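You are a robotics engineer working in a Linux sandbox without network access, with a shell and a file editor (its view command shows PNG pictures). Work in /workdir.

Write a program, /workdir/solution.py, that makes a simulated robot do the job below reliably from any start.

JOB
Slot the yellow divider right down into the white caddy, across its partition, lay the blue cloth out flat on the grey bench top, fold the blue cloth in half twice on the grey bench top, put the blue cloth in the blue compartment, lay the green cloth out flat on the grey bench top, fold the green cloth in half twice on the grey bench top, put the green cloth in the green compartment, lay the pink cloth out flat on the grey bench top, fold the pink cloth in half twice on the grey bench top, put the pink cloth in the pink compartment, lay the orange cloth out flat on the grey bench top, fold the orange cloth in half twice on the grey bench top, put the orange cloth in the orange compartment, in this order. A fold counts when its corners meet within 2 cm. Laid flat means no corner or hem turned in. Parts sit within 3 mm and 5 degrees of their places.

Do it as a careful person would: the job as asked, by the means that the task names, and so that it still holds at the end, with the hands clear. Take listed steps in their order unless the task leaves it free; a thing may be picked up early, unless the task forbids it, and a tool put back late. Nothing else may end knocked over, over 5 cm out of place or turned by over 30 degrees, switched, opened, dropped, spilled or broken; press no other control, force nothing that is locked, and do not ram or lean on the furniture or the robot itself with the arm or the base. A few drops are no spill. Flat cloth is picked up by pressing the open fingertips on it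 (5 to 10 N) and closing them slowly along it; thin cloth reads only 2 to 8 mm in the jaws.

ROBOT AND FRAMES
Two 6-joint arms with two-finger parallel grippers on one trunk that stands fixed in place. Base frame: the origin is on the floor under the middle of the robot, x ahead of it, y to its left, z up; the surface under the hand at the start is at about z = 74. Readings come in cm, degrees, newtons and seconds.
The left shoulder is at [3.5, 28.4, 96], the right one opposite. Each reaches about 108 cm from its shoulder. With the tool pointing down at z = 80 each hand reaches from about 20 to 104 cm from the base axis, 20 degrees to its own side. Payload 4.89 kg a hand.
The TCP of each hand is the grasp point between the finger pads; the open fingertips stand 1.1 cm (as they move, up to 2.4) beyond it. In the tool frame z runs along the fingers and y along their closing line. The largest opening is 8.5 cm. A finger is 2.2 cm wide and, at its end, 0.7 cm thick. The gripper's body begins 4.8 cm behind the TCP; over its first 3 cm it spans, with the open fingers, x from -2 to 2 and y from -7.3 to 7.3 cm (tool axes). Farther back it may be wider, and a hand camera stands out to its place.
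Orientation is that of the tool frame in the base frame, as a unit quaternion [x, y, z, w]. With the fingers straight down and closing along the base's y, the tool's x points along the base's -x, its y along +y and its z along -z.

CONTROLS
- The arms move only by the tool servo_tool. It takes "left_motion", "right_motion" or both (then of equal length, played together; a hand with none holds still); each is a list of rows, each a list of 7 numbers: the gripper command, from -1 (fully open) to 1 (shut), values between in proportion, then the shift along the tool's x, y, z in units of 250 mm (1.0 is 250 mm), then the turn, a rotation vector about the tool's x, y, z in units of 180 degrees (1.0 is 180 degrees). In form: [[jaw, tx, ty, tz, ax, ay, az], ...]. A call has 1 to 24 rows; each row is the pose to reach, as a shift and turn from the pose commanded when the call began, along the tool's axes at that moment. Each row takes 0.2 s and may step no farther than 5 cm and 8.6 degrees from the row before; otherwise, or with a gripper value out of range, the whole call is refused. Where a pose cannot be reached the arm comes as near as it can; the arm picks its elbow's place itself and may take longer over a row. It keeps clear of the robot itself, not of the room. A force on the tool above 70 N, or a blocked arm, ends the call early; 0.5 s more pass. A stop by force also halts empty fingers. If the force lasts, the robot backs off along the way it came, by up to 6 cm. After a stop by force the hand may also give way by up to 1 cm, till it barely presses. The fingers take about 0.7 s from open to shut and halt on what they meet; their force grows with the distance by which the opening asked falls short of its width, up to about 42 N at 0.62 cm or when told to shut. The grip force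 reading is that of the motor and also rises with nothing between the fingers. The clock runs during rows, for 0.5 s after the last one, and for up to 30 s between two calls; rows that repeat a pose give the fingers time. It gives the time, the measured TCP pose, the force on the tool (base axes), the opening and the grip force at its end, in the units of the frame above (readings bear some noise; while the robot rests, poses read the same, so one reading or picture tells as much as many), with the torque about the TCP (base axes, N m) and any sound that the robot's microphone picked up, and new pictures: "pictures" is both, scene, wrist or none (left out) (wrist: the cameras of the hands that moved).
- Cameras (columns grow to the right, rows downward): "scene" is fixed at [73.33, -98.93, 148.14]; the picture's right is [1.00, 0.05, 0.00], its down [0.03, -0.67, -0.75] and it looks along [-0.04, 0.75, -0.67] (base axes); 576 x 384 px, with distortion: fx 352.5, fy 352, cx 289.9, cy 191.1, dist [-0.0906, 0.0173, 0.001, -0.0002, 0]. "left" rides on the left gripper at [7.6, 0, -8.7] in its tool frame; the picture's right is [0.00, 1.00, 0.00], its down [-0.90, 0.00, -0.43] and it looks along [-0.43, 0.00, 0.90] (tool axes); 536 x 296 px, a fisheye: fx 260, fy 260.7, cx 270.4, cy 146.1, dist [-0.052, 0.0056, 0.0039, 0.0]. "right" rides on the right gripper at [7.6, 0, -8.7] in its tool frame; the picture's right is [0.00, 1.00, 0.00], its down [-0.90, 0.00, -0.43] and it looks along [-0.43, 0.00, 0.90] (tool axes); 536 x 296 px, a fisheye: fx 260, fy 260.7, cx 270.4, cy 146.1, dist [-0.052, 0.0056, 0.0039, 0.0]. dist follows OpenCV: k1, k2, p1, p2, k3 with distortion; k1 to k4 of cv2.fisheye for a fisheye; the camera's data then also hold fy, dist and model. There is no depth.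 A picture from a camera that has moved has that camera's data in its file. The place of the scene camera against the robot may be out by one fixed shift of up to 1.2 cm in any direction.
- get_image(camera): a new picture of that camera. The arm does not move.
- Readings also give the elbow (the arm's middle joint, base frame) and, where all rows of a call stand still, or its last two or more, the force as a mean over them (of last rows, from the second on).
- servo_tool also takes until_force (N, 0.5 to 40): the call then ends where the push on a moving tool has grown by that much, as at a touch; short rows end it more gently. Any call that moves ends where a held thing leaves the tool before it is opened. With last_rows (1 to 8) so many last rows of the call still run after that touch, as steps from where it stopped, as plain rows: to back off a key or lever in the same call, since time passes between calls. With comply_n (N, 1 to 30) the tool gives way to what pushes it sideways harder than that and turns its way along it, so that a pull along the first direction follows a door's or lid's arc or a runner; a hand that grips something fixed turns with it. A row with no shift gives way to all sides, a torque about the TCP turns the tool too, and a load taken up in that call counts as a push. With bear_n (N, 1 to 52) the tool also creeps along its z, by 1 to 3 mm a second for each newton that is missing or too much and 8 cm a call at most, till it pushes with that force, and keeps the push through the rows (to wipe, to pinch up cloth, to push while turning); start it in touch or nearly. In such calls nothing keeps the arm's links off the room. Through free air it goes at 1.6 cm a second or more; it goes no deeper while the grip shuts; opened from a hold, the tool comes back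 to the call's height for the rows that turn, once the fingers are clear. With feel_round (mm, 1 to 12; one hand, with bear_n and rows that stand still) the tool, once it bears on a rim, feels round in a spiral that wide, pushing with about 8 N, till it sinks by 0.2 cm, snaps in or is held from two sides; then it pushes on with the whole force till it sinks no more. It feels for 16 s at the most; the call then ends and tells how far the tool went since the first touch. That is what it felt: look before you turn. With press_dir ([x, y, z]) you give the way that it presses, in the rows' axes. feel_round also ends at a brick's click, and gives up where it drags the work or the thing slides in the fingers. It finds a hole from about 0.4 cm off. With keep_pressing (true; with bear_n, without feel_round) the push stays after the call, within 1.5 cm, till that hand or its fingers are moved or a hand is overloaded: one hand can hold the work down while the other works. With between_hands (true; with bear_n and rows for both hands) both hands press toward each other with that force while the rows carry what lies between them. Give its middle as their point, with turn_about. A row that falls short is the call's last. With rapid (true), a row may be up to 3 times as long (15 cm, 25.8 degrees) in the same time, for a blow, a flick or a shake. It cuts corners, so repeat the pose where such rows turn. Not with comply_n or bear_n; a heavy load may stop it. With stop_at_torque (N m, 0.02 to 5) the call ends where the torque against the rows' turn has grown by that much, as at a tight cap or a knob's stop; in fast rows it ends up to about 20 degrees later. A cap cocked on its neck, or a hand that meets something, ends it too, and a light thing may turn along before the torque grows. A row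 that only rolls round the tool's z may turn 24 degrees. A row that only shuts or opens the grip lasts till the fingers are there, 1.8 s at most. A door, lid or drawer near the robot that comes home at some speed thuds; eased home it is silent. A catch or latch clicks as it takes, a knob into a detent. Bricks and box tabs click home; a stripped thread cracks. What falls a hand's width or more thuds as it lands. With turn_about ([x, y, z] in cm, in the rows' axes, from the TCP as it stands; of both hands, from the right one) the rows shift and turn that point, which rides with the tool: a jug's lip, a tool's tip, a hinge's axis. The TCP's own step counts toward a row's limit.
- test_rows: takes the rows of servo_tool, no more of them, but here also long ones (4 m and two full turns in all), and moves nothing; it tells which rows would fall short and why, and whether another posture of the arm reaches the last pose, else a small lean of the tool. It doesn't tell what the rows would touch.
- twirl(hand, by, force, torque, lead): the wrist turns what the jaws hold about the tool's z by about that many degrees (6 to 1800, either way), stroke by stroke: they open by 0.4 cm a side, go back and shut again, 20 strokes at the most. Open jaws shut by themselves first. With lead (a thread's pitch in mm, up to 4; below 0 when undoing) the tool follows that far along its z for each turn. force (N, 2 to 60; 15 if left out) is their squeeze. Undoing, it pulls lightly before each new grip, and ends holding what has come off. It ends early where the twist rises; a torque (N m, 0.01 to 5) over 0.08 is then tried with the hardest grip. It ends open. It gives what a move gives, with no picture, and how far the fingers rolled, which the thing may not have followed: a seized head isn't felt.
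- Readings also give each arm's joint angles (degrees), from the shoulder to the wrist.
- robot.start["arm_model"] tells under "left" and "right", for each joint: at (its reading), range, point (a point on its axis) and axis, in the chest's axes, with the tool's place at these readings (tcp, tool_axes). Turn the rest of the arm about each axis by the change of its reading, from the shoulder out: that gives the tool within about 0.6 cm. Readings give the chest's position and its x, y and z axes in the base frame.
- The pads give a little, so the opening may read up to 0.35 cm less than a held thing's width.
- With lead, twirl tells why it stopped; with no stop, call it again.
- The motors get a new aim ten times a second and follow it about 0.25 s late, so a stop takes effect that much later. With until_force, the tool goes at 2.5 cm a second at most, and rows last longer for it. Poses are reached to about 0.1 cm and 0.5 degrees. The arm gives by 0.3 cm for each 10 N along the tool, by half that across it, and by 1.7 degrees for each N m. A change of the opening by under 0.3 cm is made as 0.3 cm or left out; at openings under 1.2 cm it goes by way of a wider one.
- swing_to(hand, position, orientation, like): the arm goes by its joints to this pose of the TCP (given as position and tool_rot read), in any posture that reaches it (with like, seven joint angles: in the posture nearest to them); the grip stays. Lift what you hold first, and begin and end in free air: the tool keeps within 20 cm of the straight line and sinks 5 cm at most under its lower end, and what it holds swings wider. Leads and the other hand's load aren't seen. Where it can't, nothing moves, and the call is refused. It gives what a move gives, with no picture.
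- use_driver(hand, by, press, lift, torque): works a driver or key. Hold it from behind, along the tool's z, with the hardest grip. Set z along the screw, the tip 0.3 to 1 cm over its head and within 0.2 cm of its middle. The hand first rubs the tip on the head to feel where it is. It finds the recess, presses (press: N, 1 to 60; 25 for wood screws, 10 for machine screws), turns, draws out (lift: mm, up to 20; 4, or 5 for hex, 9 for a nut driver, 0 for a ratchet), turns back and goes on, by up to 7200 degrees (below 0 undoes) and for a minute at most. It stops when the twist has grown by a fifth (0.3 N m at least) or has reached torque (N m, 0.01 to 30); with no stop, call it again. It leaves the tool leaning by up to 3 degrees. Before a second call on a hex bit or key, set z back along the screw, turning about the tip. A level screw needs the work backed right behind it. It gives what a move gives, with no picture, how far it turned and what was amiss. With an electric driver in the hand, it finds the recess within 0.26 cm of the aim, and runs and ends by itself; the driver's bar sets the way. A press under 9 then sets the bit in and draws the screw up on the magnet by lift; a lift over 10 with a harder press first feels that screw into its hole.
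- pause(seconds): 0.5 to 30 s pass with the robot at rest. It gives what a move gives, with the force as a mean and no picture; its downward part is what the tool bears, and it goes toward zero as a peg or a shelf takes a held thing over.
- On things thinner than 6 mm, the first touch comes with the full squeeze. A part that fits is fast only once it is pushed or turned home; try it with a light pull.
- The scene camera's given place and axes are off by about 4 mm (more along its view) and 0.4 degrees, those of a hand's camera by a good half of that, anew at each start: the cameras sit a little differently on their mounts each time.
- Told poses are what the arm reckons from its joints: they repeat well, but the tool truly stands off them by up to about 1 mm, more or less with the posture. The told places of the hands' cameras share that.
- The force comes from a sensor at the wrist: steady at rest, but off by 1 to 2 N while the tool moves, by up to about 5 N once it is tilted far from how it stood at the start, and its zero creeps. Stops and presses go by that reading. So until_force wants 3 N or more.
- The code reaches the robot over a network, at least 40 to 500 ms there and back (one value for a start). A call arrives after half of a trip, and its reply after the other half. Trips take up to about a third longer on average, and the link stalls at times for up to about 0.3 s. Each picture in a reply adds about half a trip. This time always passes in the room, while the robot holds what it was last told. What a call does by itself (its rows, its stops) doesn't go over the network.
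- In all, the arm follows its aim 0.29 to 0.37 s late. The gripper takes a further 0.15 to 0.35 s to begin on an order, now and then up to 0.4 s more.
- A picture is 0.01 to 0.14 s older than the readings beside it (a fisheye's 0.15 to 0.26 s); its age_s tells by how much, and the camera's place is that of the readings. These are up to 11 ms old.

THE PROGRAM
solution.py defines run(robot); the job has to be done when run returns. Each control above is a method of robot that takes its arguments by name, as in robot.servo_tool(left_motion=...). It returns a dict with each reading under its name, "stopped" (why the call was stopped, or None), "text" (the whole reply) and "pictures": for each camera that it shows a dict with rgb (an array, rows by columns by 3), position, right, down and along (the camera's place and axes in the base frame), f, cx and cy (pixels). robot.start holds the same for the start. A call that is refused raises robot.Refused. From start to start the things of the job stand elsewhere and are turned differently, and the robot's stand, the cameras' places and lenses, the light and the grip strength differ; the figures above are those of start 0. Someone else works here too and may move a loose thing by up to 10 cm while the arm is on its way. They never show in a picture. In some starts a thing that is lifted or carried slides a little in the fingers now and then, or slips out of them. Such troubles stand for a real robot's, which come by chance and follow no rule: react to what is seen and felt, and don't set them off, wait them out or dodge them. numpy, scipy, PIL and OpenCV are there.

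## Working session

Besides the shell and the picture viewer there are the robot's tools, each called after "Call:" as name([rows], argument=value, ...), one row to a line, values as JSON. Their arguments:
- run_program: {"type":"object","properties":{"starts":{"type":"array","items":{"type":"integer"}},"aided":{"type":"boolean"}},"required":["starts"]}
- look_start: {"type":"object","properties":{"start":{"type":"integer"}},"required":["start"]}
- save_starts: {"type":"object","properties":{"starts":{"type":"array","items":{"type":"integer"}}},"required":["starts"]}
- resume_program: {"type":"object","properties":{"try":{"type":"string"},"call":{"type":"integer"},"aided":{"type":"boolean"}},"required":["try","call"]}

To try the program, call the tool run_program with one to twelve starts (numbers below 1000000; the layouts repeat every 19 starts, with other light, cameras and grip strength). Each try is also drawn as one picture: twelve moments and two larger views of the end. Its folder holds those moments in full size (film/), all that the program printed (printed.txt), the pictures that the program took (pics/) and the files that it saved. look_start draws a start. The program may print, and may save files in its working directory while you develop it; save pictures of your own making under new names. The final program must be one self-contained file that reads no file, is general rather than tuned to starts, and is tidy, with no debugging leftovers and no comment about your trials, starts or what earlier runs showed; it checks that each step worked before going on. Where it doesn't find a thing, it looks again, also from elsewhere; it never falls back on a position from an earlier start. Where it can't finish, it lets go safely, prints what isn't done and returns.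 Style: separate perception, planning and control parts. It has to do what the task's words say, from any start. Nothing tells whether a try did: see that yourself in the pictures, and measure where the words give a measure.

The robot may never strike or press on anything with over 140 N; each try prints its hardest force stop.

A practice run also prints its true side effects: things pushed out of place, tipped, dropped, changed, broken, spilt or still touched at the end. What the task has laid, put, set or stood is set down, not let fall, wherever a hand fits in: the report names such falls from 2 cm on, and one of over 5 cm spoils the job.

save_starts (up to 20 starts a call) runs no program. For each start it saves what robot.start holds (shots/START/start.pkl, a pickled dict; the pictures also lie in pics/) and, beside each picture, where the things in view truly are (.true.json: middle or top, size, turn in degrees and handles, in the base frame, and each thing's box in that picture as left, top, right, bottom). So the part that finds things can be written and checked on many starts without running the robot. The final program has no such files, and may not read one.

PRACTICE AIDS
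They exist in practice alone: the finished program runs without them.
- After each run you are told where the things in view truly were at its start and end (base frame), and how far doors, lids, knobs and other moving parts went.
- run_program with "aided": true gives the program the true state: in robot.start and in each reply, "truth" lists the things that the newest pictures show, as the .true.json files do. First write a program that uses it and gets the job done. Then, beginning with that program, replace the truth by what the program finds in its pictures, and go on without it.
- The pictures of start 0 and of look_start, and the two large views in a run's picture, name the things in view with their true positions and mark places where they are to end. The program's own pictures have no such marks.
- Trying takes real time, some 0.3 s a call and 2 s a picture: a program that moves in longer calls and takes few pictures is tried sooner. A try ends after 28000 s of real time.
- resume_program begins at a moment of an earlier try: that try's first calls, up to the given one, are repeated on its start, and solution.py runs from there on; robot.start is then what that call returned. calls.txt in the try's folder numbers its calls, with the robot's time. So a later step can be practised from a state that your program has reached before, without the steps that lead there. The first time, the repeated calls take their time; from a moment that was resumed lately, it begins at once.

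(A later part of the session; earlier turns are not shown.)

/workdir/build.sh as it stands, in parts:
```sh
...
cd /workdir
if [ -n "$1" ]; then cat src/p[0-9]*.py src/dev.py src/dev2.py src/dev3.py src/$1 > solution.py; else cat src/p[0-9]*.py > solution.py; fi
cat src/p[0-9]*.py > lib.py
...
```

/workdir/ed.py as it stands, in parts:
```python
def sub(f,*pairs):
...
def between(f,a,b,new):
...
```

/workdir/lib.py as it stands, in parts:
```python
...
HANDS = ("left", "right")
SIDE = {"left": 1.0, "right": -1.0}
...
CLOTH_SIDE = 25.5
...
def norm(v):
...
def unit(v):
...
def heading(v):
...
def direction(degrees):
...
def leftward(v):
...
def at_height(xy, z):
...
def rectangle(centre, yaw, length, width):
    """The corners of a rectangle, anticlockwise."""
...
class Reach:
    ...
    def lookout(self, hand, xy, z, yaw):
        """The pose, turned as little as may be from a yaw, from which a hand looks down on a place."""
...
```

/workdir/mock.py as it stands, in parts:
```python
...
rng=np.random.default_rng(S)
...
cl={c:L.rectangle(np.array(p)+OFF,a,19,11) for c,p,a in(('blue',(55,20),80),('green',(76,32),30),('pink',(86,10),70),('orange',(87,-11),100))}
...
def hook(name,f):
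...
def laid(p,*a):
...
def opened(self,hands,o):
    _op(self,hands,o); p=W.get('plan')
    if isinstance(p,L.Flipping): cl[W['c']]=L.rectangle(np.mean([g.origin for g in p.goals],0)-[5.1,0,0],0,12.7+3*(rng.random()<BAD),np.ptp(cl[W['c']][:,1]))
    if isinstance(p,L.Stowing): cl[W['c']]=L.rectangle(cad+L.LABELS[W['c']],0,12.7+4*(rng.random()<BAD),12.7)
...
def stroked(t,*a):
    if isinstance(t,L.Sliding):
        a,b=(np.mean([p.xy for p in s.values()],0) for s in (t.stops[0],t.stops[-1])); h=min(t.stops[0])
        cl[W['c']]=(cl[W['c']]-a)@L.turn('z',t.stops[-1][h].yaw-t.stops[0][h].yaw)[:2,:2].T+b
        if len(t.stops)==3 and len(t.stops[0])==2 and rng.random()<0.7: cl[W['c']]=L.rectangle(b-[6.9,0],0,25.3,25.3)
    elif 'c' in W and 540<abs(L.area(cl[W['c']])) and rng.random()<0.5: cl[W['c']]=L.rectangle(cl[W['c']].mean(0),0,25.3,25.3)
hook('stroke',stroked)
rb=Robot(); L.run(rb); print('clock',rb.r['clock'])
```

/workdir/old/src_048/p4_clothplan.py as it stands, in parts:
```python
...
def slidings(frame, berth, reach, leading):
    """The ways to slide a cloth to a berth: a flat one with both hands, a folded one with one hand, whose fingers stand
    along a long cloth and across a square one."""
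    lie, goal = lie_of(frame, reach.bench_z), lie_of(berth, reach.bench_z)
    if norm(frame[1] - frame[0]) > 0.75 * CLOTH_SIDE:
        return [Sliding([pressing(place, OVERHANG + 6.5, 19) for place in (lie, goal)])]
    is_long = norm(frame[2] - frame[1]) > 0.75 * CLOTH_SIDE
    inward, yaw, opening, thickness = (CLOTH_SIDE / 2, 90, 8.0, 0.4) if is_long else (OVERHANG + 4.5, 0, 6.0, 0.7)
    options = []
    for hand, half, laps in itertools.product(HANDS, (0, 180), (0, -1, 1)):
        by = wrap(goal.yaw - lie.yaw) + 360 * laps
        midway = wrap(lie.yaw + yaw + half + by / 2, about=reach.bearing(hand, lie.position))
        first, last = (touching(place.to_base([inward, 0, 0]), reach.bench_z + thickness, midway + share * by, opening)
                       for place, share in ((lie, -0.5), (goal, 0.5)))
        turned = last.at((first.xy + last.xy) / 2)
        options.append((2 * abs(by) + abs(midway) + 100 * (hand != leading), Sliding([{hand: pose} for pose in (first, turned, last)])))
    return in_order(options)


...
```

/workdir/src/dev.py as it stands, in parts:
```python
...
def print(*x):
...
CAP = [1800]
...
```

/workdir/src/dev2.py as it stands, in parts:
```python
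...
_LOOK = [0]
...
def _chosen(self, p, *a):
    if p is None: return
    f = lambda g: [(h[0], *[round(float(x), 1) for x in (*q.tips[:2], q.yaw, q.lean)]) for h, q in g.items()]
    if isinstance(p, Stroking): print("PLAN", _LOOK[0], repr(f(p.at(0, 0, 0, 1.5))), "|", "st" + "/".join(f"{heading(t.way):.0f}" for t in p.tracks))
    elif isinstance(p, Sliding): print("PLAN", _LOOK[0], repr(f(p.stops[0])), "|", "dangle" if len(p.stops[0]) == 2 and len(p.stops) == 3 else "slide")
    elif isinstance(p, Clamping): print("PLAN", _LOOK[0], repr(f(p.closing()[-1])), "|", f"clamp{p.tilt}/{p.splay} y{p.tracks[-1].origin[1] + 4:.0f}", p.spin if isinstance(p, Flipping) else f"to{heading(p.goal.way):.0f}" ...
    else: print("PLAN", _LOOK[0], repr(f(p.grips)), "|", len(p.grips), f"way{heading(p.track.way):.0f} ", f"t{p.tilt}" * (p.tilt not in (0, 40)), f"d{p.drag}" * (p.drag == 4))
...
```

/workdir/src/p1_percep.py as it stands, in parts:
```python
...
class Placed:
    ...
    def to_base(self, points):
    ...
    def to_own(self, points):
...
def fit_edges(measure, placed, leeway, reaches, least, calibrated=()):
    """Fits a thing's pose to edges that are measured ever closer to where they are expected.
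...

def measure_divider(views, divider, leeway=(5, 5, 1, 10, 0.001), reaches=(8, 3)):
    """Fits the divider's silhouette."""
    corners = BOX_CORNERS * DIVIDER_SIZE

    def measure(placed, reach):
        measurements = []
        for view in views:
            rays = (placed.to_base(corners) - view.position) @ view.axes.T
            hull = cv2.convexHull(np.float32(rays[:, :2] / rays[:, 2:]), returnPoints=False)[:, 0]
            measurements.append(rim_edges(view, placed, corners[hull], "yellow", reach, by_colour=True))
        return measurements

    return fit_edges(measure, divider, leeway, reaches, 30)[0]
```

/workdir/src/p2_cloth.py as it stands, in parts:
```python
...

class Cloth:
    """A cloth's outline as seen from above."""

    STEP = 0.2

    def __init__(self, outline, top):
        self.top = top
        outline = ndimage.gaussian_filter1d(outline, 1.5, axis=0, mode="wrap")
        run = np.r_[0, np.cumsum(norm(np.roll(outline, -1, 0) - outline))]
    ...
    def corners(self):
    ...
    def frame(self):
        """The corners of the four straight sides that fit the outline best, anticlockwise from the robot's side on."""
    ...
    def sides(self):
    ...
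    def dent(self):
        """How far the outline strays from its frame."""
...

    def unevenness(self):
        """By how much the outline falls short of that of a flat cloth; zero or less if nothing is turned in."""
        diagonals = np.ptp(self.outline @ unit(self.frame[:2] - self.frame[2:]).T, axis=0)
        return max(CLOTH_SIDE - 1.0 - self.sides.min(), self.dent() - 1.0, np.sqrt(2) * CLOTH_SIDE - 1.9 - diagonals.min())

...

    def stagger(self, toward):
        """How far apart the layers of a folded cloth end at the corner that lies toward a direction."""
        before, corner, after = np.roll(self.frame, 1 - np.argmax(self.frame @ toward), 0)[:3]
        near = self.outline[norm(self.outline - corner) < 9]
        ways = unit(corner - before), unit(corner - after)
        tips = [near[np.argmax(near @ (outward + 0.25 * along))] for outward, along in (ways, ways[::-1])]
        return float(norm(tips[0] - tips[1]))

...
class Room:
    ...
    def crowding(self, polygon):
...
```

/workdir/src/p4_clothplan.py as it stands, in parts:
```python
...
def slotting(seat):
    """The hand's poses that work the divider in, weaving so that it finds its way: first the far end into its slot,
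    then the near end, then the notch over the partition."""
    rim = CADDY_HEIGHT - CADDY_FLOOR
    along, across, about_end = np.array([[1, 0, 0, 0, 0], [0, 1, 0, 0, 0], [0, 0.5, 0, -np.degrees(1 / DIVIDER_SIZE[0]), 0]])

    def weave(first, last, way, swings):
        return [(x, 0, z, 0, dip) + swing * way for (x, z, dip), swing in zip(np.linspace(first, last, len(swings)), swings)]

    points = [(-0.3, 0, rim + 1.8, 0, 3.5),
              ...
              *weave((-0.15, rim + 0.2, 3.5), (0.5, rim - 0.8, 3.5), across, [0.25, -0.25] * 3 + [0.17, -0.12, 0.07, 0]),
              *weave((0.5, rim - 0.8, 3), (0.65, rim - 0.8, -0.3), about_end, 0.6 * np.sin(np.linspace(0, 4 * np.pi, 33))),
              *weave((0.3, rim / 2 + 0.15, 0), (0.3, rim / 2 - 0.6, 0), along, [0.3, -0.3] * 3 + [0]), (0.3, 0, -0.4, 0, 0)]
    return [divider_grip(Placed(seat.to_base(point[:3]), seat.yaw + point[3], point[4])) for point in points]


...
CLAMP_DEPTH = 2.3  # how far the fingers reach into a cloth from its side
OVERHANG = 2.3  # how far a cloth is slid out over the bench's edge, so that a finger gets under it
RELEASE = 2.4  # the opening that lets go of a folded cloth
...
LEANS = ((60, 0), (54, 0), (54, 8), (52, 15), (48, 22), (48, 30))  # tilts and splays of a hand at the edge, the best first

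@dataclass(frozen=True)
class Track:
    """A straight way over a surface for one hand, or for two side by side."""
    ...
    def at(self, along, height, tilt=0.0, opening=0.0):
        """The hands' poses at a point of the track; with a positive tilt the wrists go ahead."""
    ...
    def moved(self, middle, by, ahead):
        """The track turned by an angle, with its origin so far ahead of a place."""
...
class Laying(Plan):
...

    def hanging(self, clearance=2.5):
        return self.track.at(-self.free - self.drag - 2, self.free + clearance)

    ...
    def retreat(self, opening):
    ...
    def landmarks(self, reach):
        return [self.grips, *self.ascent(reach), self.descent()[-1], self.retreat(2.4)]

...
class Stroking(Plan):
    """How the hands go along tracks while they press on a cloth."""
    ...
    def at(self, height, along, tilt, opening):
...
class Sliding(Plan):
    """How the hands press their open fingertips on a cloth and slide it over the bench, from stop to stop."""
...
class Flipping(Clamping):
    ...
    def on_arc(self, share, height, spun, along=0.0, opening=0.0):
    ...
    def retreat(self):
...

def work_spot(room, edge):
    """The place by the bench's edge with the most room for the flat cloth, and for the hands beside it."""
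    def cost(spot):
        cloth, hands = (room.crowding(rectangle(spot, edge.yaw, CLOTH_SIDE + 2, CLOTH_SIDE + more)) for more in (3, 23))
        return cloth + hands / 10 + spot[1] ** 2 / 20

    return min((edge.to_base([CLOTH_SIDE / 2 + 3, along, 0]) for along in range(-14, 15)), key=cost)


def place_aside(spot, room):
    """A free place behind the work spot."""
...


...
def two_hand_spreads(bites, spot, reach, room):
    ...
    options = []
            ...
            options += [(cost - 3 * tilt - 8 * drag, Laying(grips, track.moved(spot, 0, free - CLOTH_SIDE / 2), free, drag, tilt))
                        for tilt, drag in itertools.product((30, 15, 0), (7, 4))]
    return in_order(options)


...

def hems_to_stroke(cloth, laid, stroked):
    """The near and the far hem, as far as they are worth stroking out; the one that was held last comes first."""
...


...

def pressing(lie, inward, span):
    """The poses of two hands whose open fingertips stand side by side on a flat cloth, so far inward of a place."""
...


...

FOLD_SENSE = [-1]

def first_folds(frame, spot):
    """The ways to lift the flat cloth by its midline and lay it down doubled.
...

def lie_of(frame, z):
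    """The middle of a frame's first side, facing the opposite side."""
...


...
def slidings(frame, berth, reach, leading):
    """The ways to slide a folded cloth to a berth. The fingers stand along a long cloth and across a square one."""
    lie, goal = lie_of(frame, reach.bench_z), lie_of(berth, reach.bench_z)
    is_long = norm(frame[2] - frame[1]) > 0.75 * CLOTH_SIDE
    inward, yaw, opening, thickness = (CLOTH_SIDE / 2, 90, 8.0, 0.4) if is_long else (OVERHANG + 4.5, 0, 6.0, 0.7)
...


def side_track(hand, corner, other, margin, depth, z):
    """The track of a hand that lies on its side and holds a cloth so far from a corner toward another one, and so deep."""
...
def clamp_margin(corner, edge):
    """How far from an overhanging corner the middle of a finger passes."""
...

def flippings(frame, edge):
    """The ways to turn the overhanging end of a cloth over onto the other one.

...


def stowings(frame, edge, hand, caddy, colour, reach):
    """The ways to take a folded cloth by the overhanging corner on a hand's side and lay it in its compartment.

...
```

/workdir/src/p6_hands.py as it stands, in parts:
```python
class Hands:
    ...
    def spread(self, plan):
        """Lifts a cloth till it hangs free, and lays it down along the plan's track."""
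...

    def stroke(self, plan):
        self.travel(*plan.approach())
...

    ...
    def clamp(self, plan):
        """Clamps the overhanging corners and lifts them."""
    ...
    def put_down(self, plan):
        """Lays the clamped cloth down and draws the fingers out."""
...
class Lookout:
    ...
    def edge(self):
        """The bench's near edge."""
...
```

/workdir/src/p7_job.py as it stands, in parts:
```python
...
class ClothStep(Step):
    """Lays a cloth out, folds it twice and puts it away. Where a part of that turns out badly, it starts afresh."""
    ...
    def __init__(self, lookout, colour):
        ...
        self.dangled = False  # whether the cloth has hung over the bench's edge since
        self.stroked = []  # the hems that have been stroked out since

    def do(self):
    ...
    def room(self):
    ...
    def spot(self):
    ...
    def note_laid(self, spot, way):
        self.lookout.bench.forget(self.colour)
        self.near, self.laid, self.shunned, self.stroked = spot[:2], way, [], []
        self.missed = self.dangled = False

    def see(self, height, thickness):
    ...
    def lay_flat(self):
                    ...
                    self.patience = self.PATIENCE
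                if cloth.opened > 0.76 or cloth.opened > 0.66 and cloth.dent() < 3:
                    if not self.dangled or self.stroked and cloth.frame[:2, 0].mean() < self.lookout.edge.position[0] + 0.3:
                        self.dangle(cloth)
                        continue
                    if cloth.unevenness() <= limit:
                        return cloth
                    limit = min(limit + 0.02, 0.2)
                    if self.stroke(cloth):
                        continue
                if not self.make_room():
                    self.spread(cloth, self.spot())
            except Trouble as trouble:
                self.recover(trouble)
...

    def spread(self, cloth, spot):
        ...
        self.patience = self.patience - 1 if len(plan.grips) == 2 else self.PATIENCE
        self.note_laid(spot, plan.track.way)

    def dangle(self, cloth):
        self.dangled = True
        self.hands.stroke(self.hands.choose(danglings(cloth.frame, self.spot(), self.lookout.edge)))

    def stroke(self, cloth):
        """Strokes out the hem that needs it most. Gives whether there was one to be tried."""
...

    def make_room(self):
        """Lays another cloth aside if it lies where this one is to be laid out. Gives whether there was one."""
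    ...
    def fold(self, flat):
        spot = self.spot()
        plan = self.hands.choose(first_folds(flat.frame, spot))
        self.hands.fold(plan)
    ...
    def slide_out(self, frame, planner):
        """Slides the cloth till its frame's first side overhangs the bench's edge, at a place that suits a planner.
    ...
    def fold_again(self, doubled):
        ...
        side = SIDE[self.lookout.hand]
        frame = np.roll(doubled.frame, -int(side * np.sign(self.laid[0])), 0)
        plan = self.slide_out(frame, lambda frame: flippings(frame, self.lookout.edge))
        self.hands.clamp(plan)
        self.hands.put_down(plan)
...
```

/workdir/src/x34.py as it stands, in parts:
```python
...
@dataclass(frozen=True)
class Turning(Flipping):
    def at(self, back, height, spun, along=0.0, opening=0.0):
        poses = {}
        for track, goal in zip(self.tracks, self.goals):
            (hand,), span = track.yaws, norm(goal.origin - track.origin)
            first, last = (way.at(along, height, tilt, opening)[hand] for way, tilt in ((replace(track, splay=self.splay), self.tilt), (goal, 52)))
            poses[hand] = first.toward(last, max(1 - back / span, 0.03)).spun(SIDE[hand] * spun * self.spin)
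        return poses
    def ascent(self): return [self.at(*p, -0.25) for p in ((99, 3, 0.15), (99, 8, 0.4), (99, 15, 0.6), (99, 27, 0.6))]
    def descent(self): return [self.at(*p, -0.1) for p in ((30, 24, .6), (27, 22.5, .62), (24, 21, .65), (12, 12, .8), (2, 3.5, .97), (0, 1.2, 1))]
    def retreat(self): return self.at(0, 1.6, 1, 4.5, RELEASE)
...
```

View /workdir/v/a.png

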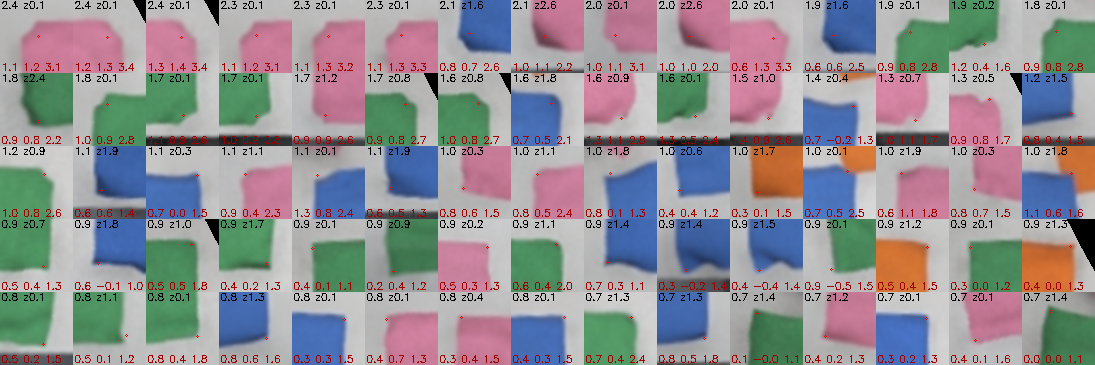

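```bash
cd /workdir; cp -r src old/src_049
cat > /tmp/e.py <<'E'
from ed import *
sub('src/p1_percep.py',
('def measure_divider(views, divider, leeway=(5, 5, 1, 10, 0.001), reaches=(8, 3)):','def measure_divider(views, divider):'),
('fit_edges(measure, divider, leeway, reaches, 30)[0]','fit_edges(measure, divider, (5, 5, 1, 10, 5), (20, 10, 3), 30)[0]'))
between('src/p2_cloth.py','@dataclass\nclass Hem:','class Cloth:','')
between('src/p2_cloth.py','    def unevenness(self):','    def stagger(','''    def bluntness(self):
        """How wide the outline's tip is at each corner of the frame. From about 2 on, that corner is turned in."""
        widths = []
        for outward in unit(self.frame - np.roll(self.frame, 2, 0)):
            depth = self.outline @ outward
            widths.append(np.ptp(self.outline[depth > depth.max() - 0.5] @ leftward(outward)))
        return np.array(widths)

    def unevenness(self):
        """By how much the outline falls short of that of a flat cloth; zero or less if nothing is turned in."""
        return max(CLOTH_SIDE - 1.0 - self.sides.min(), self.dent() - 1.0, self.bluntness().max() - 2.05)

    def is_nearly_flat(self):
        return self.opened > 0.76 or self.opened > 0.66 and self.dent() < 3

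    def near_hem_is_open(self):
        return self.sides[0] > CLOTH_SIDE - 1.5 and self.bluntness()[:2].max() < 2.8

''')
f='src/p4_clothplan.py'
sub(f,('''              *weave((0.5, rim - 0.8, 3), (0.65, rim - 0.8, -0.3), about_end, 0.6 * np.sin(np.linspace(0, 4 * np.pi, 33))),
''','''              *weave((0.5, rim - 0.8, 3), (0.65, rim - 0.8, -0.3), about_end,
                     np.linspace(0.15, 0.5, 43) * np.sin(np.linspace(0, 7 * np.pi, 43))),
'''),
('itertools.product((30, 15, 0), (7, 4))','itertools.product((30, 15, 0), (7, 4, 2))'),
('''        return [self.grips, *self.ascent(reach), self.descent()[-1], self.retreat(2.4)]''',
'''        return [self.grips, *self.ascent(reach), *self.descent()[::2], self.retreat(RELEASE)]'''),
('''@dataclass(frozen=True)
class Stowing(Clamping):''','''class Turning(Flipping):
    """Turns a whole cloth over: lifts it, lets it down beside the bench and draws it back over the edge."""

    def ascent(self):
        lifting, hanging = [(0.05, 0.25, 0.15), (0.1, 0.6, 0.3), (0.05, 1.3, 0.5)], [(-0.05, 1.95, 0.6)] * 4
        return [self.on_arc(*point) for point in (*lifting, *hanging, (-0.05, 1, 0.6), (0.4, 0.85, 0.7))]


@dataclass(frozen=True)
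class Stowing(Clamping):'''))
between(f,'@dataclass(frozen=True)\nclass Stroking(Plan):','@dataclass(frozen=True)\nclass Sliding(Plan):','''class Draping(Laying):
    """A laying that lets the cloth down beside the bench and draws it over the edge, so that no hem is stubbed."""

    def hanging(self):
        return self.track.at(-self.drag, self.free + 2.5, self.tilt / 2)

    def descent(self):
        return [self.track.at(along, self.height + above, self.tilt)
                for along, above in ((-self.drag, 1), (5 - self.drag, 0), (0, 0))]


''')
sub(f,('''    def hanging(self, clearance=2.5):
        return self.track.at(-self.free - self.drag - 2, self.free + clearance)''','''    def hanging(self):
        return self.track.at(-self.free - self.drag - 2, self.free + 2.5)'''))
between(f,'def work_spot(','def place_aside(','''def work_spot(room, edge):
    """The place by the bench's edge, nearly ahead of the robot, that has the most room for the flat cloth."""
    return min((edge.to_base([CLOTH_SIDE / 2 + 3, along, 0]) for along in range(-14, 15)),
               key=lambda spot: room.crowding(rectangle(spot, edge.yaw, CLOTH_SIDE + 2, CLOTH_SIDE + 3)) + spot[1] ** 2 / 8)


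''')
between(f,'def hems_to_stroke(','def pressing(','')
between(f,'FOLD_SENSE = ','def lie_of(','''def first_folds(frame, spot, edge):
    """The ways to lift the flat cloth by its midline and lay it down doubled.

    The half that ends up underneath loses length in the bend, so the pinch lies a little short of the midline.
    """
    opening = 3.4
    midline = (frame[0] + frame[3] - frame[1] - frame[2]) / 2
    swing = heading(midline) - 90
    line = Track(at_height(frame.mean(0), spot[2]), direction(swing), {hand: swing - 90 * SIDE[hand] for hand in HANDS},
                 1, norm(midline) - 3.8)
    for tilt, inward, outward in itertools.product((35, 20, 5), (20, 17, 14.5), (4, 2.5)):
        track = line.moved(edge.to_base([inward, edge.to_own(spot)[1], 0]), edge.yaw - swing, 0)
        yield Draping(line.at(-0.3, 0, 0, opening), track, (CLOTH_SIDE - opening) / 2, inward + outward, tilt, 1.6)


''')
between(f,'def flippings(','def stowings(','''def flippings(kind, corners, places, edge):
    """The ways to turn two overhanging corners over onto two places.

    They slip on a little as the fingers open, so they are put down short.
    """
    depth, z = min(CLAMP_DEPTH, norm(corners[1] - corners[0]) / 2 - 3.75), edge.position[2]
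    for (tilt, splay), spin in itertools.product(LEANS, (150, 140)):
        tracks, goals = [], []
        for hand, corner, place in zip(HANDS, corners, places):
            margin = clamp_margin(corner, edge)
            tracks.append(side_track(hand, corner, place, margin, depth, z))
            goals.append(side_track(hand, place, corner, margin + 0.15 + splay / 28, depth + 0.3, z))
        yield kind(tracks, tilt, splay, goals, spin)


def turnings(frame, edge):
    return flippings(Turning, frame[:2], frame[:2] + (OVERHANG + CLOTH_SIDE + 2) * direction(edge.yaw), edge)


def second_folds(frame, edge, open_side):
    """The upper layers are laid a little toward the open side, since they draw back from there as the cloth is put away."""
    return flippings(Flipping, frame[:2], frame[:1:-1] + 0.45 * open_side, edge)


''')
f='src/p7_job.py'
sub(f,('''        self.stroked = []  # the hems that have been stroked out since
''','''        self.turns = 0  # how often it has been turned over since
'''),
('self.near, self.laid, self.shunned, self.stroked = spot[:2], way, [], []','self.near, self.laid, self.shunned, self.turns = spot[:2], way, [], 0'),
('''                if cloth.opened > 0.76 or cloth.opened > 0.66 and cloth.dent() < 3:
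                    if not self.dangled or self.stroked and cloth.frame[:2, 0].mean() < self.lookout.edge.position[0] + 0.3:
                        self.dangle(cloth)
                        continue
                    if cloth.unevenness() <= limit:
                        return cloth
                    limit = min(limit + 0.02, 0.2)
                    if self.stroke(cloth):
                        continue
                if not self.make_room():
                    self.spread(cloth, self.spot())
''','''                if cloth.is_nearly_flat() and (self.dangled or self.turns):
                    if cloth.unevenness() <= limit:
                        return cloth
                    limit = min(limit + 0.02, 0.1)
                if cloth.is_nearly_flat() and not self.dangled:
                    self.dangle(cloth)
                elif cloth.is_nearly_flat() and cloth.near_hem_is_open() and self.turns < 3:
                    self.turn_over(cloth)
                elif not self.make_room():
                    self.spread(cloth, self.spot())
'''),
('first_folds(flat.frame, spot)','first_folds(flat.frame, spot, self.lookout.edge)'),
('''        self.note_laid(spot, plan.track.way)
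        cloth = self.see(42, 0.4)
        self.shunned = [corner for corner in cloth.frame if (corner - cloth.middle) @ self.laid > 0]
''','''        self.note_laid(plan.track.origin[:2] - plan.free / 2 * plan.track.way, plan.track.way)
        cloth = self.see(32, 0.4)
        self.shunned = list(cloth.frame[2:])
'''),
('''        frame = np.roll(doubled.frame, -int(side * np.sign(self.laid[0])), 0)
        plan = self.slide_out(frame, lambda frame: flippings(frame, self.lookout.edge))
''','''        plan = self.slide_out(np.roll(doubled.frame, -int(side), 0),
                              lambda frame: second_folds(frame, self.lookout.edge, direction(90 * side)))
'''))
between(f,'    def stroke(self, cloth):','    def make_room(','''    def turn_over(self, cloth):
        """Lets the far hem fall open, and brings it to the bench's edge."""
        self.turns, self.dangled = self.turns + 1, False
        plan = self.slide_out(cloth.frame, lambda frame: turnings(frame, self.lookout.edge))
        self.hands.clamp(plan)
        self.hands.put_down(plan)
        self.near = self.near + [OVERHANG + 2, 0]

''')
sub(f,('self.hands.stroke(','self.hands.slide('))
sub('src/p6_hands.py',('    def stroke(self, plan):','    def slide(self, plan):'))
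sub('src/p4_clothplan.py',
('''    """The ways to slide a folded cloth to a berth. The fingers stand along a long cloth and across a square one."""
    lie, goal = lie_of(frame, reach.bench_z), lie_of(berth, reach.bench_z)
''','''    """The ways to slide a cloth to a berth: a flat one with both hands, a folded one with one hand, whose fingers stand
    along a long cloth and across a square one."""
    lie, goal = lie_of(frame, reach.bench_z), lie_of(berth, reach.bench_z)
    if norm(frame[1] - frame[0]) > 0.75 * CLOTH_SIDE:
        return [Sliding([pressing(place, OVERHANG + 6.5, 19) for place in (lie, goal)])]
'''))
sub('src/dev.py',('''    if isinstance(p, Stroking): print("PLAN", _LOOK[0], repr(f(p.at(0, 0, 0, 1.5))), "|", "st" + "/".join(f"{heading(t.way):.0f}" for t in p.tracks))
    elif isinstance(p, Sliding)''','''    if isinstance(p, Sliding)'''),
('''f"clamp{p.tilt}/{p.splay}''','''f"clamp{'T' * isinstance(p, Turning)}{p.tilt}/{p.splay}'''))
sub('mock.py',("hook('stroke',stroked)","hook('slide',stroked)"),
("    if isinstance(p,L.Flipping): cl","    if isinstance(p,L.Turning): cl[W['c']]=L.rectangle(np.mean([g.origin for g in p.goals],0)-[11.7,0,0],0,25.3-2*(rng.random()<0.3),25.3)\n    elif isinstance(p,L.Flipping): cl"),
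("rng.random()<0.7: cl","rng.random()<0.4: cl"))
E
PYTHONPATH=.:$PYTHONPATH python3 /tmp/e.py; cat > src/e37.py <<'E'
CAP[0] = 900
_f1 = Cloth.first_fold_error
Cloth.first_fold_error = lambda self, w: _f1(self, w) - 1
_f2 = Cloth.second_fold_error
Cloth.second_fold_error = lambda self, w: _f2(self, w) - 1
_se2 = stowing_error
def stowing_error(*a): _se2(*a); raise Stop
_lf = ClothStep.lay_flat
def _alt(self):
    c = _lf(self)
    if not self.turns and not hasattr(self, "forced"):
        self.forced = True; self.turn_over(c); c = _lf(self)
    return c
ClothStep.lay_flat = _alt
E
./build.sh e37.py; for l in 3 7 13 18 6 17 9; do python3 mock.py $l 2>&1 | tail -3;  grep "^The\|^Giv\|^Not\|^VAR" /tmp/mock/log.txt | tr '\n' ' '; grep "^PLAN" /tmp/mock/log.txt | cut -d'|' -f2 | tr '\n' ';'; grep " test " /tmp/mock/log.txt | awk '{print $3}' | sort -n | tail -1; done
```

```text
  File "/workdir/mock.py", line 55, in hook
    o=getattr(L.Hands,name)
AttributeError: type object 'Hands' has no attribute 'stroke'
  File "/workdir/mock.py", line 55, in hook
    o=getattr(L.Hands,name)
AttributeError: type object 'Hands' has no attribute 'stroke'
  File "/workdir/mock.py", line 55, in hook
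    o=getattr(L.Hands,name)
AttributeError: type object 'Hands' has no attribute 'stroke'
  File "/workdir/mock.py", line 55, in hook
    o=getattr(L.Hands,name)
AttributeError: type object 'Hands' has no attribute 'stroke'
  File "/workdir/mock.py", line 55, in hook
    o=getattr(L.Hands,name)
AttributeError: type object 'Hands' has no attribute 'stroke'
  File "/workdir/mock.py", line 55, in hook
    o=getattr(L.Hands,name)
AttributeError: type object 'Hands' has no attribute 'stroke'
  File "/workdir/mock.py", line 55, in hook
    o=getattr(L.Hands,name)
AttributeError: type object 'Hands' has no attribute 'stroke'
Traceback (most recent call last):
  File "/tmp/e.py", line 168, in <module>
    sub('src/dev.py',('''    if isinstance(p, Stroking): print("PLAN", _LOOK[0], repr(f(p.at(0, 0, 0, 1.5))), "|", "st" + "/".join(f"{heading(t.way):.0f}" for t in p.tracks))
    ~~~^^^^^^^^^^^^^^^^^^^^^^^^^^^^^^^^^^^^^^^^^^^^^^^^^^^^^^^^^^^^^^^^^^^^^^^^^^^^^^^^^^^^^^^^^^^^^^^^^^^^^^^^^^^^^^^^^^^^^^^^^^^^^^^^^^^^^^^^^^^^^^^^^^^^^^^^^^^^^^^^^^^^^^^
        elif isinstance(p, Sliding)''','''    if isinstance(p, Sliding)'''),
        ^^^^^^^^^^^^^^^^^^^^^^^^^^^^^^^^^^^^^^^^^^^^^^^^^^^^^^^^^^^^^^^^^^^^
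    ('''f"clamp{p.tilt}/{p.splay}''','''f"clamp{'T' * isinstance(p, Turning)}{p.tilt}/{p.splay}'''))
    ^^^^^^^^^^^^^^^^^^^^^^^^^^^^^^^^^^^^^^^^^^^^^^^^^^^^^^^^^^^^^^^^^^^^^^^^^^^^^^^^^^^^^^^^^^^^^^^^
  File "/workdir/ed.py", line 4, in sub
    assert a in s,(f,a); s=s.replace(a,b)
           ^^^^^^
AssertionError: ('src/dev.py', '    if isinstance(p, Stroking): print("PLAN", _LOOK[0], repr(f(p.at(0, 0, 0, 1.5))), "|", "st" + "/".join(f"{heading(t.way):.0f}" for t in p.tracks))\n    elif isinstance(p, Sliding)')
```

```bash
cd /workdir && ls && cat build.sh && cat src/dev2.py && cat mock.py && cat e37.py 2>/dev/null || cat src/e37.py
```

```text
__pycache__
build.sh
col.py
d1.py
ed.py
film.py
fs.py
hang.py
lg.sh
lib.py
lk.sh
ml.sh
mock.py
mont.py
old
peek.py
pics
pl.py
pl2.py
pv.py
res.sh
rp.py
rr.sh
runs
sheet.py
shots
solution.py
src
start0
t1.py
t10.py
t11.py
t12.py
t13.py
t14.py
t15.py
t16.py
t17.py
t18.py
t19.py
t2.py
t20.py
t21.py
t22.py
t23.py
t24.py
t25.py
t26.py
t27.py
t28.py
t29.py
t3.py
t30.py
t31.py
t32.py
t33.py
t34.py
t35.py
t36.py
t37.py
t4.py
t5.py
t6.py
t7.py
t8.py
t9.py
tv.py
ty.py
tz.py
v
ws.py
z.py
zj.py
zz.py
#!/bin/bash
cd /workdir
if [ -n "$1" ]; then cat src/p[0-9]*.py src/dev.py src/dev2.py src/dev3.py src/$1 > solution.py; else cat src/p[0-9]*.py > solution.py; fi
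cat src/p[0-9]*.py > lib.py
python3 -m py_compile solution.py
def dist(name):
    t = TRUTH.get(name + " cloth")
    if not t or "own_corners" not in t: return "?"
    c = np.array(t["own_corners"]); return f"{[round(float(norm(c[i, :2] - c[j, :2])), 1) for i, j in ((0, 1), (1, 2), (2, 3), (3, 0), (0, 2), (1, 3))]} {(c[:, 2] - 74).round(1)} {t['lies_open']} top{round(t['top_z'] - 74, 1)}".replace(",", "")
def _after(cls, name, f):
    o = getattr(cls, name)
    def wrapped(self, *a, **k):
        r = None
        try: r = o(self, *a, **k); return r
        finally: f(self, r, *a)
    setattr(cls, name, wrapped)
def _seen(self, c, colour, height, thickness, *a):
    head = "SEE", _N[0], colour, thickness, "|", f"t{self.arms.reply['clock']:.0f}"
    if c is None: print("VAR NOCLOTH")
    elif thickness < 0.3 and c.opened < 0.76: print(*head, round(c.opened, 2))
    else: print(*head, f"u{c.unevenness():.2f}" if thickness < 0.3 else f"{c.sides.round(1)} d{c.dent():.1f}", "| T", dist(colour))
_after(Lookout, "see_cloth", _seen)
_LOOK = [0]
_after(Arms, "look", lambda *a: _LOOK.__setitem__(0, _N[0]))
def _chosen(self, p, *a):
    if p is None: return
    f = lambda g: [(h[0], *[round(float(x), 1) for x in (*q.tips[:2], q.yaw, q.lean)]) for h, q in g.items()]
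    if isinstance(p, Stroking): print("PLAN", _LOOK[0], repr(f(p.at(0, 0, 0, 1.5))), "|", "st" + "/".join(f"{heading(t.way):.0f}" for t in p.tracks))
    elif isinstance(p, Sliding): print("PLAN", _LOOK[0], repr(f(p.stops[0])), "|", "dangle" if len(p.stops[0]) == 2 and len(p.stops) == 3 else "slide")
    elif isinstance(p, Clamping): print("PLAN", _LOOK[0], repr(f(p.closing()[-1])), "|", f"clamp{p.tilt}/{p.splay} y{p.tracks[-1].origin[1] + 4:.0f}", p.spin if isinstance(p, Flipping) else f"to{heading(p.goal.way):.0f}")
    else: print("PLAN", _LOOK[0], repr(f(p.grips)), "|", len(p.grips), f"way{heading(p.track.way):.0f} ", f"t{p.tilt}" * (p.tilt not in (0, 40)), f"d{p.drag}" * (p.drag == 4))
_after(Hands, "choose", _chosen)
_after(Hands, "pinch", lambda self, r, poses: print("W", [self.arms.width(h) for h in poses]))
_after(Hands, "clamp", lambda self, r, c, *a: print("W", [self.arms.width(h) for h in c.approach()]))
_after(Hands, "stretch", lambda self, r, p: r and print("SPAN", round(r.track.span)))
_after(Hands, "slot", lambda self, r, *a: print("VAR SLOT", r and round(r, 2), self.arms.reply["clock"]))
_after(DividerStep, "feel_in_slot", lambda self, r: (print("FELT", r and (r.position, round(r.dip, 2))), show("yellow divider")))
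_after(Cloth, "first_fold_error", lambda self, r, w: print(f"E{r:.2f}"))
_after(Cloth, "second_fold_error", lambda self, r, w: print(f"E{r:.2f} st{self.stagger(w):.1f}"))
_se = stowing_error
def stowing_error(view, caddy, colour):
    r = _se(view, caddy, colour); print("SEE", _N[0], colour, 1.0, f"| E{r:.2f} | T", dist(colour)); return r
_lp = label_in_place
def label_in_place(view, caddy, colour):
    print(f"  L{view.share_of(colour, caddy.to_base(along_sides(on_label(colour, LABEL_SIDE - 1.6), 10))):.2f}"); return _lp(view, caddy, colour)
_run = run
def run(robot):
    try: _run(Spy(robot))
    except Stop: print("VAR STOP")
    except Exception: print("VAR", _tb.format_exc()[-700:])
LAY = {}
def corners_of(colour): return np.array(TRUTH[colour + " cloth"]["own_corners"])
def note_sides(colour, plan, k):
    if colour + " cloth" not in TRUTH: return
    h, g = next(iter(plan.grips.items())); way = direction(heading(plan.track.way) - plan.track.yaws[h] + g.yaw)
    LAY[k] = (corners_of(colour)[:, :2] - np.mean([p.tips[:2] for p in plan.grips.values()], 0)) @ way
    LAY["z"] = corners_of(colour)[:, 2] - 74
def order(): return np.argsort([{(0, 0): 0, (1, 0): 1, (1, 1): 2, (0, 1): 3}[int(a > 0), int(b > 0)] for a, b in zip(LAY[1], LAY[2])])
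def fmt(v): return "[" + " ".join(f"{x:.1f}" for x in v) + "]"
def layers(colour, way):
    c = corners_of(colour)[order()]; m = np.array(TRUTH[colour + " cloth"]["centre"]); q = c[:, :2] - c[0, :2]
    lat = leftward(way) * np.sign((c[:, :2].mean(0) - m[:2]) @ leftward(way))
    return f"MAX {norm(c[:, None, :2] - c[:, :2]).max():.1f} long{fmt(-q[1:] @ way)} lat{fmt(q[1:] @ lat)} z{fmt(c[:, 2] - 74)}"
"""Kinematic stand-in for the robot: runs solution.py to catch coding slips."""
import sys,os,pickle,copy,runpy,numpy as np,cv2
from scipy.spatial.transform import Rotation as R
S=int(sys.argv[1]); start=pickle.load(open(f'/workdir/shots/{S}/start.pkl','rb'))
OFF=np.array([(0,0),(0,5),(-5,0),(-15,0),(-10,0),(-5,0),(0,10),(5,0),(0,5),(-10,5),(0,0),(0,-5),(-10,0),(5,5),(5,5),(-5,0),(-10,5),(-10,-5),(5,-10)][S])
os.makedirs('/tmp/mock',exist_ok=True); os.chdir('/tmp/mock'); sys.path.insert(0,'/workdir'); import solution as L
rng=np.random.default_rng(S)
COL=dict(blue=(70,105,185),green=(75,150,95),pink=(205,125,155),orange=(200,105,55),yellow=(200,150,30))
cad=np.array([64,-42])+OFF; W={'div':L.Placed(np.r_[cad+[0,21],77.2],0.)}
cl={c:L.rectangle(np.array(p)+OFF,a,19,11) for c,p,a in(('blue',(55,20),80),('green',(76,32),30),('pink',(86,10),70),('orange',(87,-11),100))}
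def render(pic):
    v=L.View.__new__(L.View); v.data=pic; v.place(np.zeros(6)); im=np.full((pic['rgb'].shape[0]*3,pic['rgb'].shape[1]*3,3),60,np.uint8)
    def poly(P,c,hull=False):
        Q=np.vstack([np.linspace(a,b,40) for a,b in zip(P,np.roll(P,-1,0))]); cv2.fillPoly(im,[np.round((v.project(Q)*3+1)*8).astype(np.int32)],c,cv2.LINE_8,3)
    poly(L.at_height(L.rectangle(np.array([77.5,0])+OFF,0,70,140),74),(180,180,180))
    for c,m in L.LABELS.items():
        poly(L.at_height(L.rectangle(cad+m,0,13,13),74.45),COL[c]); poly(L.at_height(L.rectangle(cad+m,0,1.5,7),74.45),(200,200,200))
    poly(L.at_height(L.rectangle(cad+[0,21],0,22,5),74.5),(50,50,50))
    for c,P in cl.items(): poly(L.at_height(P,74.2),COL[c])
    B=W['div'].to_base(L.BOX_CORNERS*L.DIVIDER_SIZE)
    for f in((0,1,5,4),(2,3,7,6),(1,3,7,5)): poly(B[list(f)],COL['yellow'])
    return cv2.resize(im,None,fx=1/3,fy=1/3,interpolation=cv2.INTER_AREA)
class Robot:
    class Refused(Exception): pass
    def __init__(s):
        s.shut={}; s.r=dict(start); s.start=start; s.Rm={h:R.from_quat(start[h+'_tool_rot']).as_matrix() for h in L.HANDS}
        start['truth']=[dict(name='white cloth caddy',centre=[*cad,76],yaw=0)]
        for p in start['pictures'].values(): p['rgb']=render(p)
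    def servo_tool(s,**k):
        r=dict(s.r); r['stopped']=None; r['pictures']={}; n=set()
        for h in L.HANDS:
            if h+'_motion' not in k: continue
            rows=np.array(k[h+'_motion']); n.add(len(rows)); assert 1<=len(rows)<=24 and len(n)==1 and abs(rows[:,0]).max()<=1
            p0,R0=np.array(r[h+'_position']),s.Rm[h]; pp,Rp=p0,R0; j=list(r[h+'_joint angles'])
            for row in rows:
                p=p0+R0@row[1:4]*25; Rn=R0@R.from_rotvec(row[4:]*np.pi).as_matrix(); rv=R.from_matrix(Rp.T@Rn).as_rotvec(degrees=True)
                assert np.linalg.norm(p-pp)<=5 and (np.linalg.norm(rv)<=8.6 or np.linalg.norm(rv[:2])<1e-3 and abs(rv[2])<24),(p-pp,rv)
                assert not(row[0]<1 and s.shut.get(h) and p[2]>83 and 'force' not in str(s.r.get('stopped')) and s.shut[h]=='pinch'),'opened in the air'
                s.shut[h]=row[0]==1 and ('pinch' if 'bear_n' in k and rows[0,0]<1 else s.shut.get(h) or 1)
                j[-1]+=L.SIDE[h]*L.wrap(L.heading(Rn[:,0])-L.heading(Rp[:,0])); pp,Rp=p,Rn
            s.Rm[h]=Rp; r[h+'_position']=pp.round(2).tolist(); r[h+'_tool_rot']=R.from_matrix(Rp).as_quat().tolist(); r[h+'_joint angles']=j
            r[h+'_gripper_width']=max((1-rows[-1,0])*4.25,0.6)
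        r['clock']=round(r['clock']+0.2*len(rows)+0.9,1)
        if k.get('until_force') in (4,8.5): r['right_position'][2]+=1; r['stopped']='force'
        if k.get('until_force')==3 and len(k)==3: r['stopped']='force'
        s.r=r; return r
    def test_rows(s,**k): assert all(len(v)<=24 for v in k.values()); return dict(text='ok',stopped=None)
    def pause(s,seconds): return s.r
    def get_image(s,camera):
        p=dict(start['pictures'][camera])
        if camera!='scene':
            M=s.Rm[camera]; p.update(position=s.r[camera+'_position']+M@[7.6,0,-8.7],right=M@[0,1,0],down=M@[-.903,0,-.43],along=M@[-.43,0,.903])
        p['rgb']=render(p); return dict(pictures={camera:p},truth=[dict(name=c+' cloth',centre=[*P.mean(0),74.2],own_corners=L.at_height(P,74.1).round(1).tolist(),lies_open=1,top_z=75) for c,P in cl.items()])
def hook(name,f):
    o=getattr(L.Hands,name)
    def w(self,*a,**k): r=o(self,*a,**k); f(*a); return r
    setattr(L.Hands,name,w)
BAD=0.25*(len(sys.argv)>2)
def put(p,back,l,w,c=None):
    t=p.track; m=np.mean([g.xy for g in p.grips.values()],0); c=max(cl,key=lambda c:L.depth_inside(cl[c],m))
    cl[c]=L.rectangle(t.origin[:2]-back*t.way,L.heading(t.way),l,w); W['c']=c
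    if BAD and c=='green' and 'p' not in W: W['p']=1; cl['pink']=L.rectangle(np.array([66,-3])+OFF,20,22,12)
def laid(p,*a):
    if p.free<12: put(p,p.free-5.7,12.7+3*(rng.random()<BAD),25.3)
    else: put(p,p.free-12.7,*([rng.choice([25.3,22.7]),25.3] if len(p.grips)==2 else [24,14]))
hook('lay',laid)
_ch=L.Hands.choose
def choose(self,plans): W['plan']=p=_ch(self,plans); return p
L.Hands.choose=choose
_op=L.Arms.open
def opened(self,hands,o):
    _op(self,hands,o); p=W.get('plan')
    if isinstance(p,L.Flipping): cl[W['c']]=L.rectangle(np.mean([g.origin for g in p.goals],0)-[5.1,0,0],0,12.7+3*(rng.random()<BAD),np.ptp(cl[W['c']][:,1]))
    if isinstance(p,L.Stowing): cl[W['c']]=L.rectangle(cad+L.LABELS[W['c']],0,12.7+4*(rng.random()<BAD),12.7)
L.Arms.open=opened
hook('slot',lambda *a:W.update(div=L.Placed(np.r_[cad,77.0],0.)))
def stroked(t,*a):
    if isinstance(t,L.Sliding):
        a,b=(np.mean([p.xy for p in s.values()],0) for s in (t.stops[0],t.stops[-1])); h=min(t.stops[0])
        cl[W['c']]=(cl[W['c']]-a)@L.turn('z',t.stops[-1][h].yaw-t.stops[0][h].yaw)[:2,:2].T+b
        if len(t.stops)==3 and len(t.stops[0])==2 and rng.random()<0.7: cl[W['c']]=L.rectangle(b-[6.9,0],0,25.3,25.3)
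    elif 'c' in W and 540<abs(L.area(cl[W['c']])) and rng.random()<0.5: cl[W['c']]=L.rectangle(cl[W['c']].mean(0),0,25.3,25.3)
hook('stroke',stroked)
rb=Robot(); L.run(rb); print('clock',rb.r['clock'])
CAP[0] = 900
_f1 = Cloth.first_fold_error
Cloth.first_fold_error = lambda self, w: _f1(self, w) - 1
_f2 = Cloth.second_fold_error
Cloth.second_fold_error = lambda self, w: _f2(self, w) - 1
_se2 = stowing_error
def stowing_error(*a): _se2(*a); raise Stop
_lf = ClothStep.lay_flat
def _alt(self):
    c = _lf(self)
    if not self.turns and not hasattr(self, "forced"):
        self.forced = True; self.turn_over(c); c = _lf(self)
    return c
ClothStep.lay_flat = _alt
```

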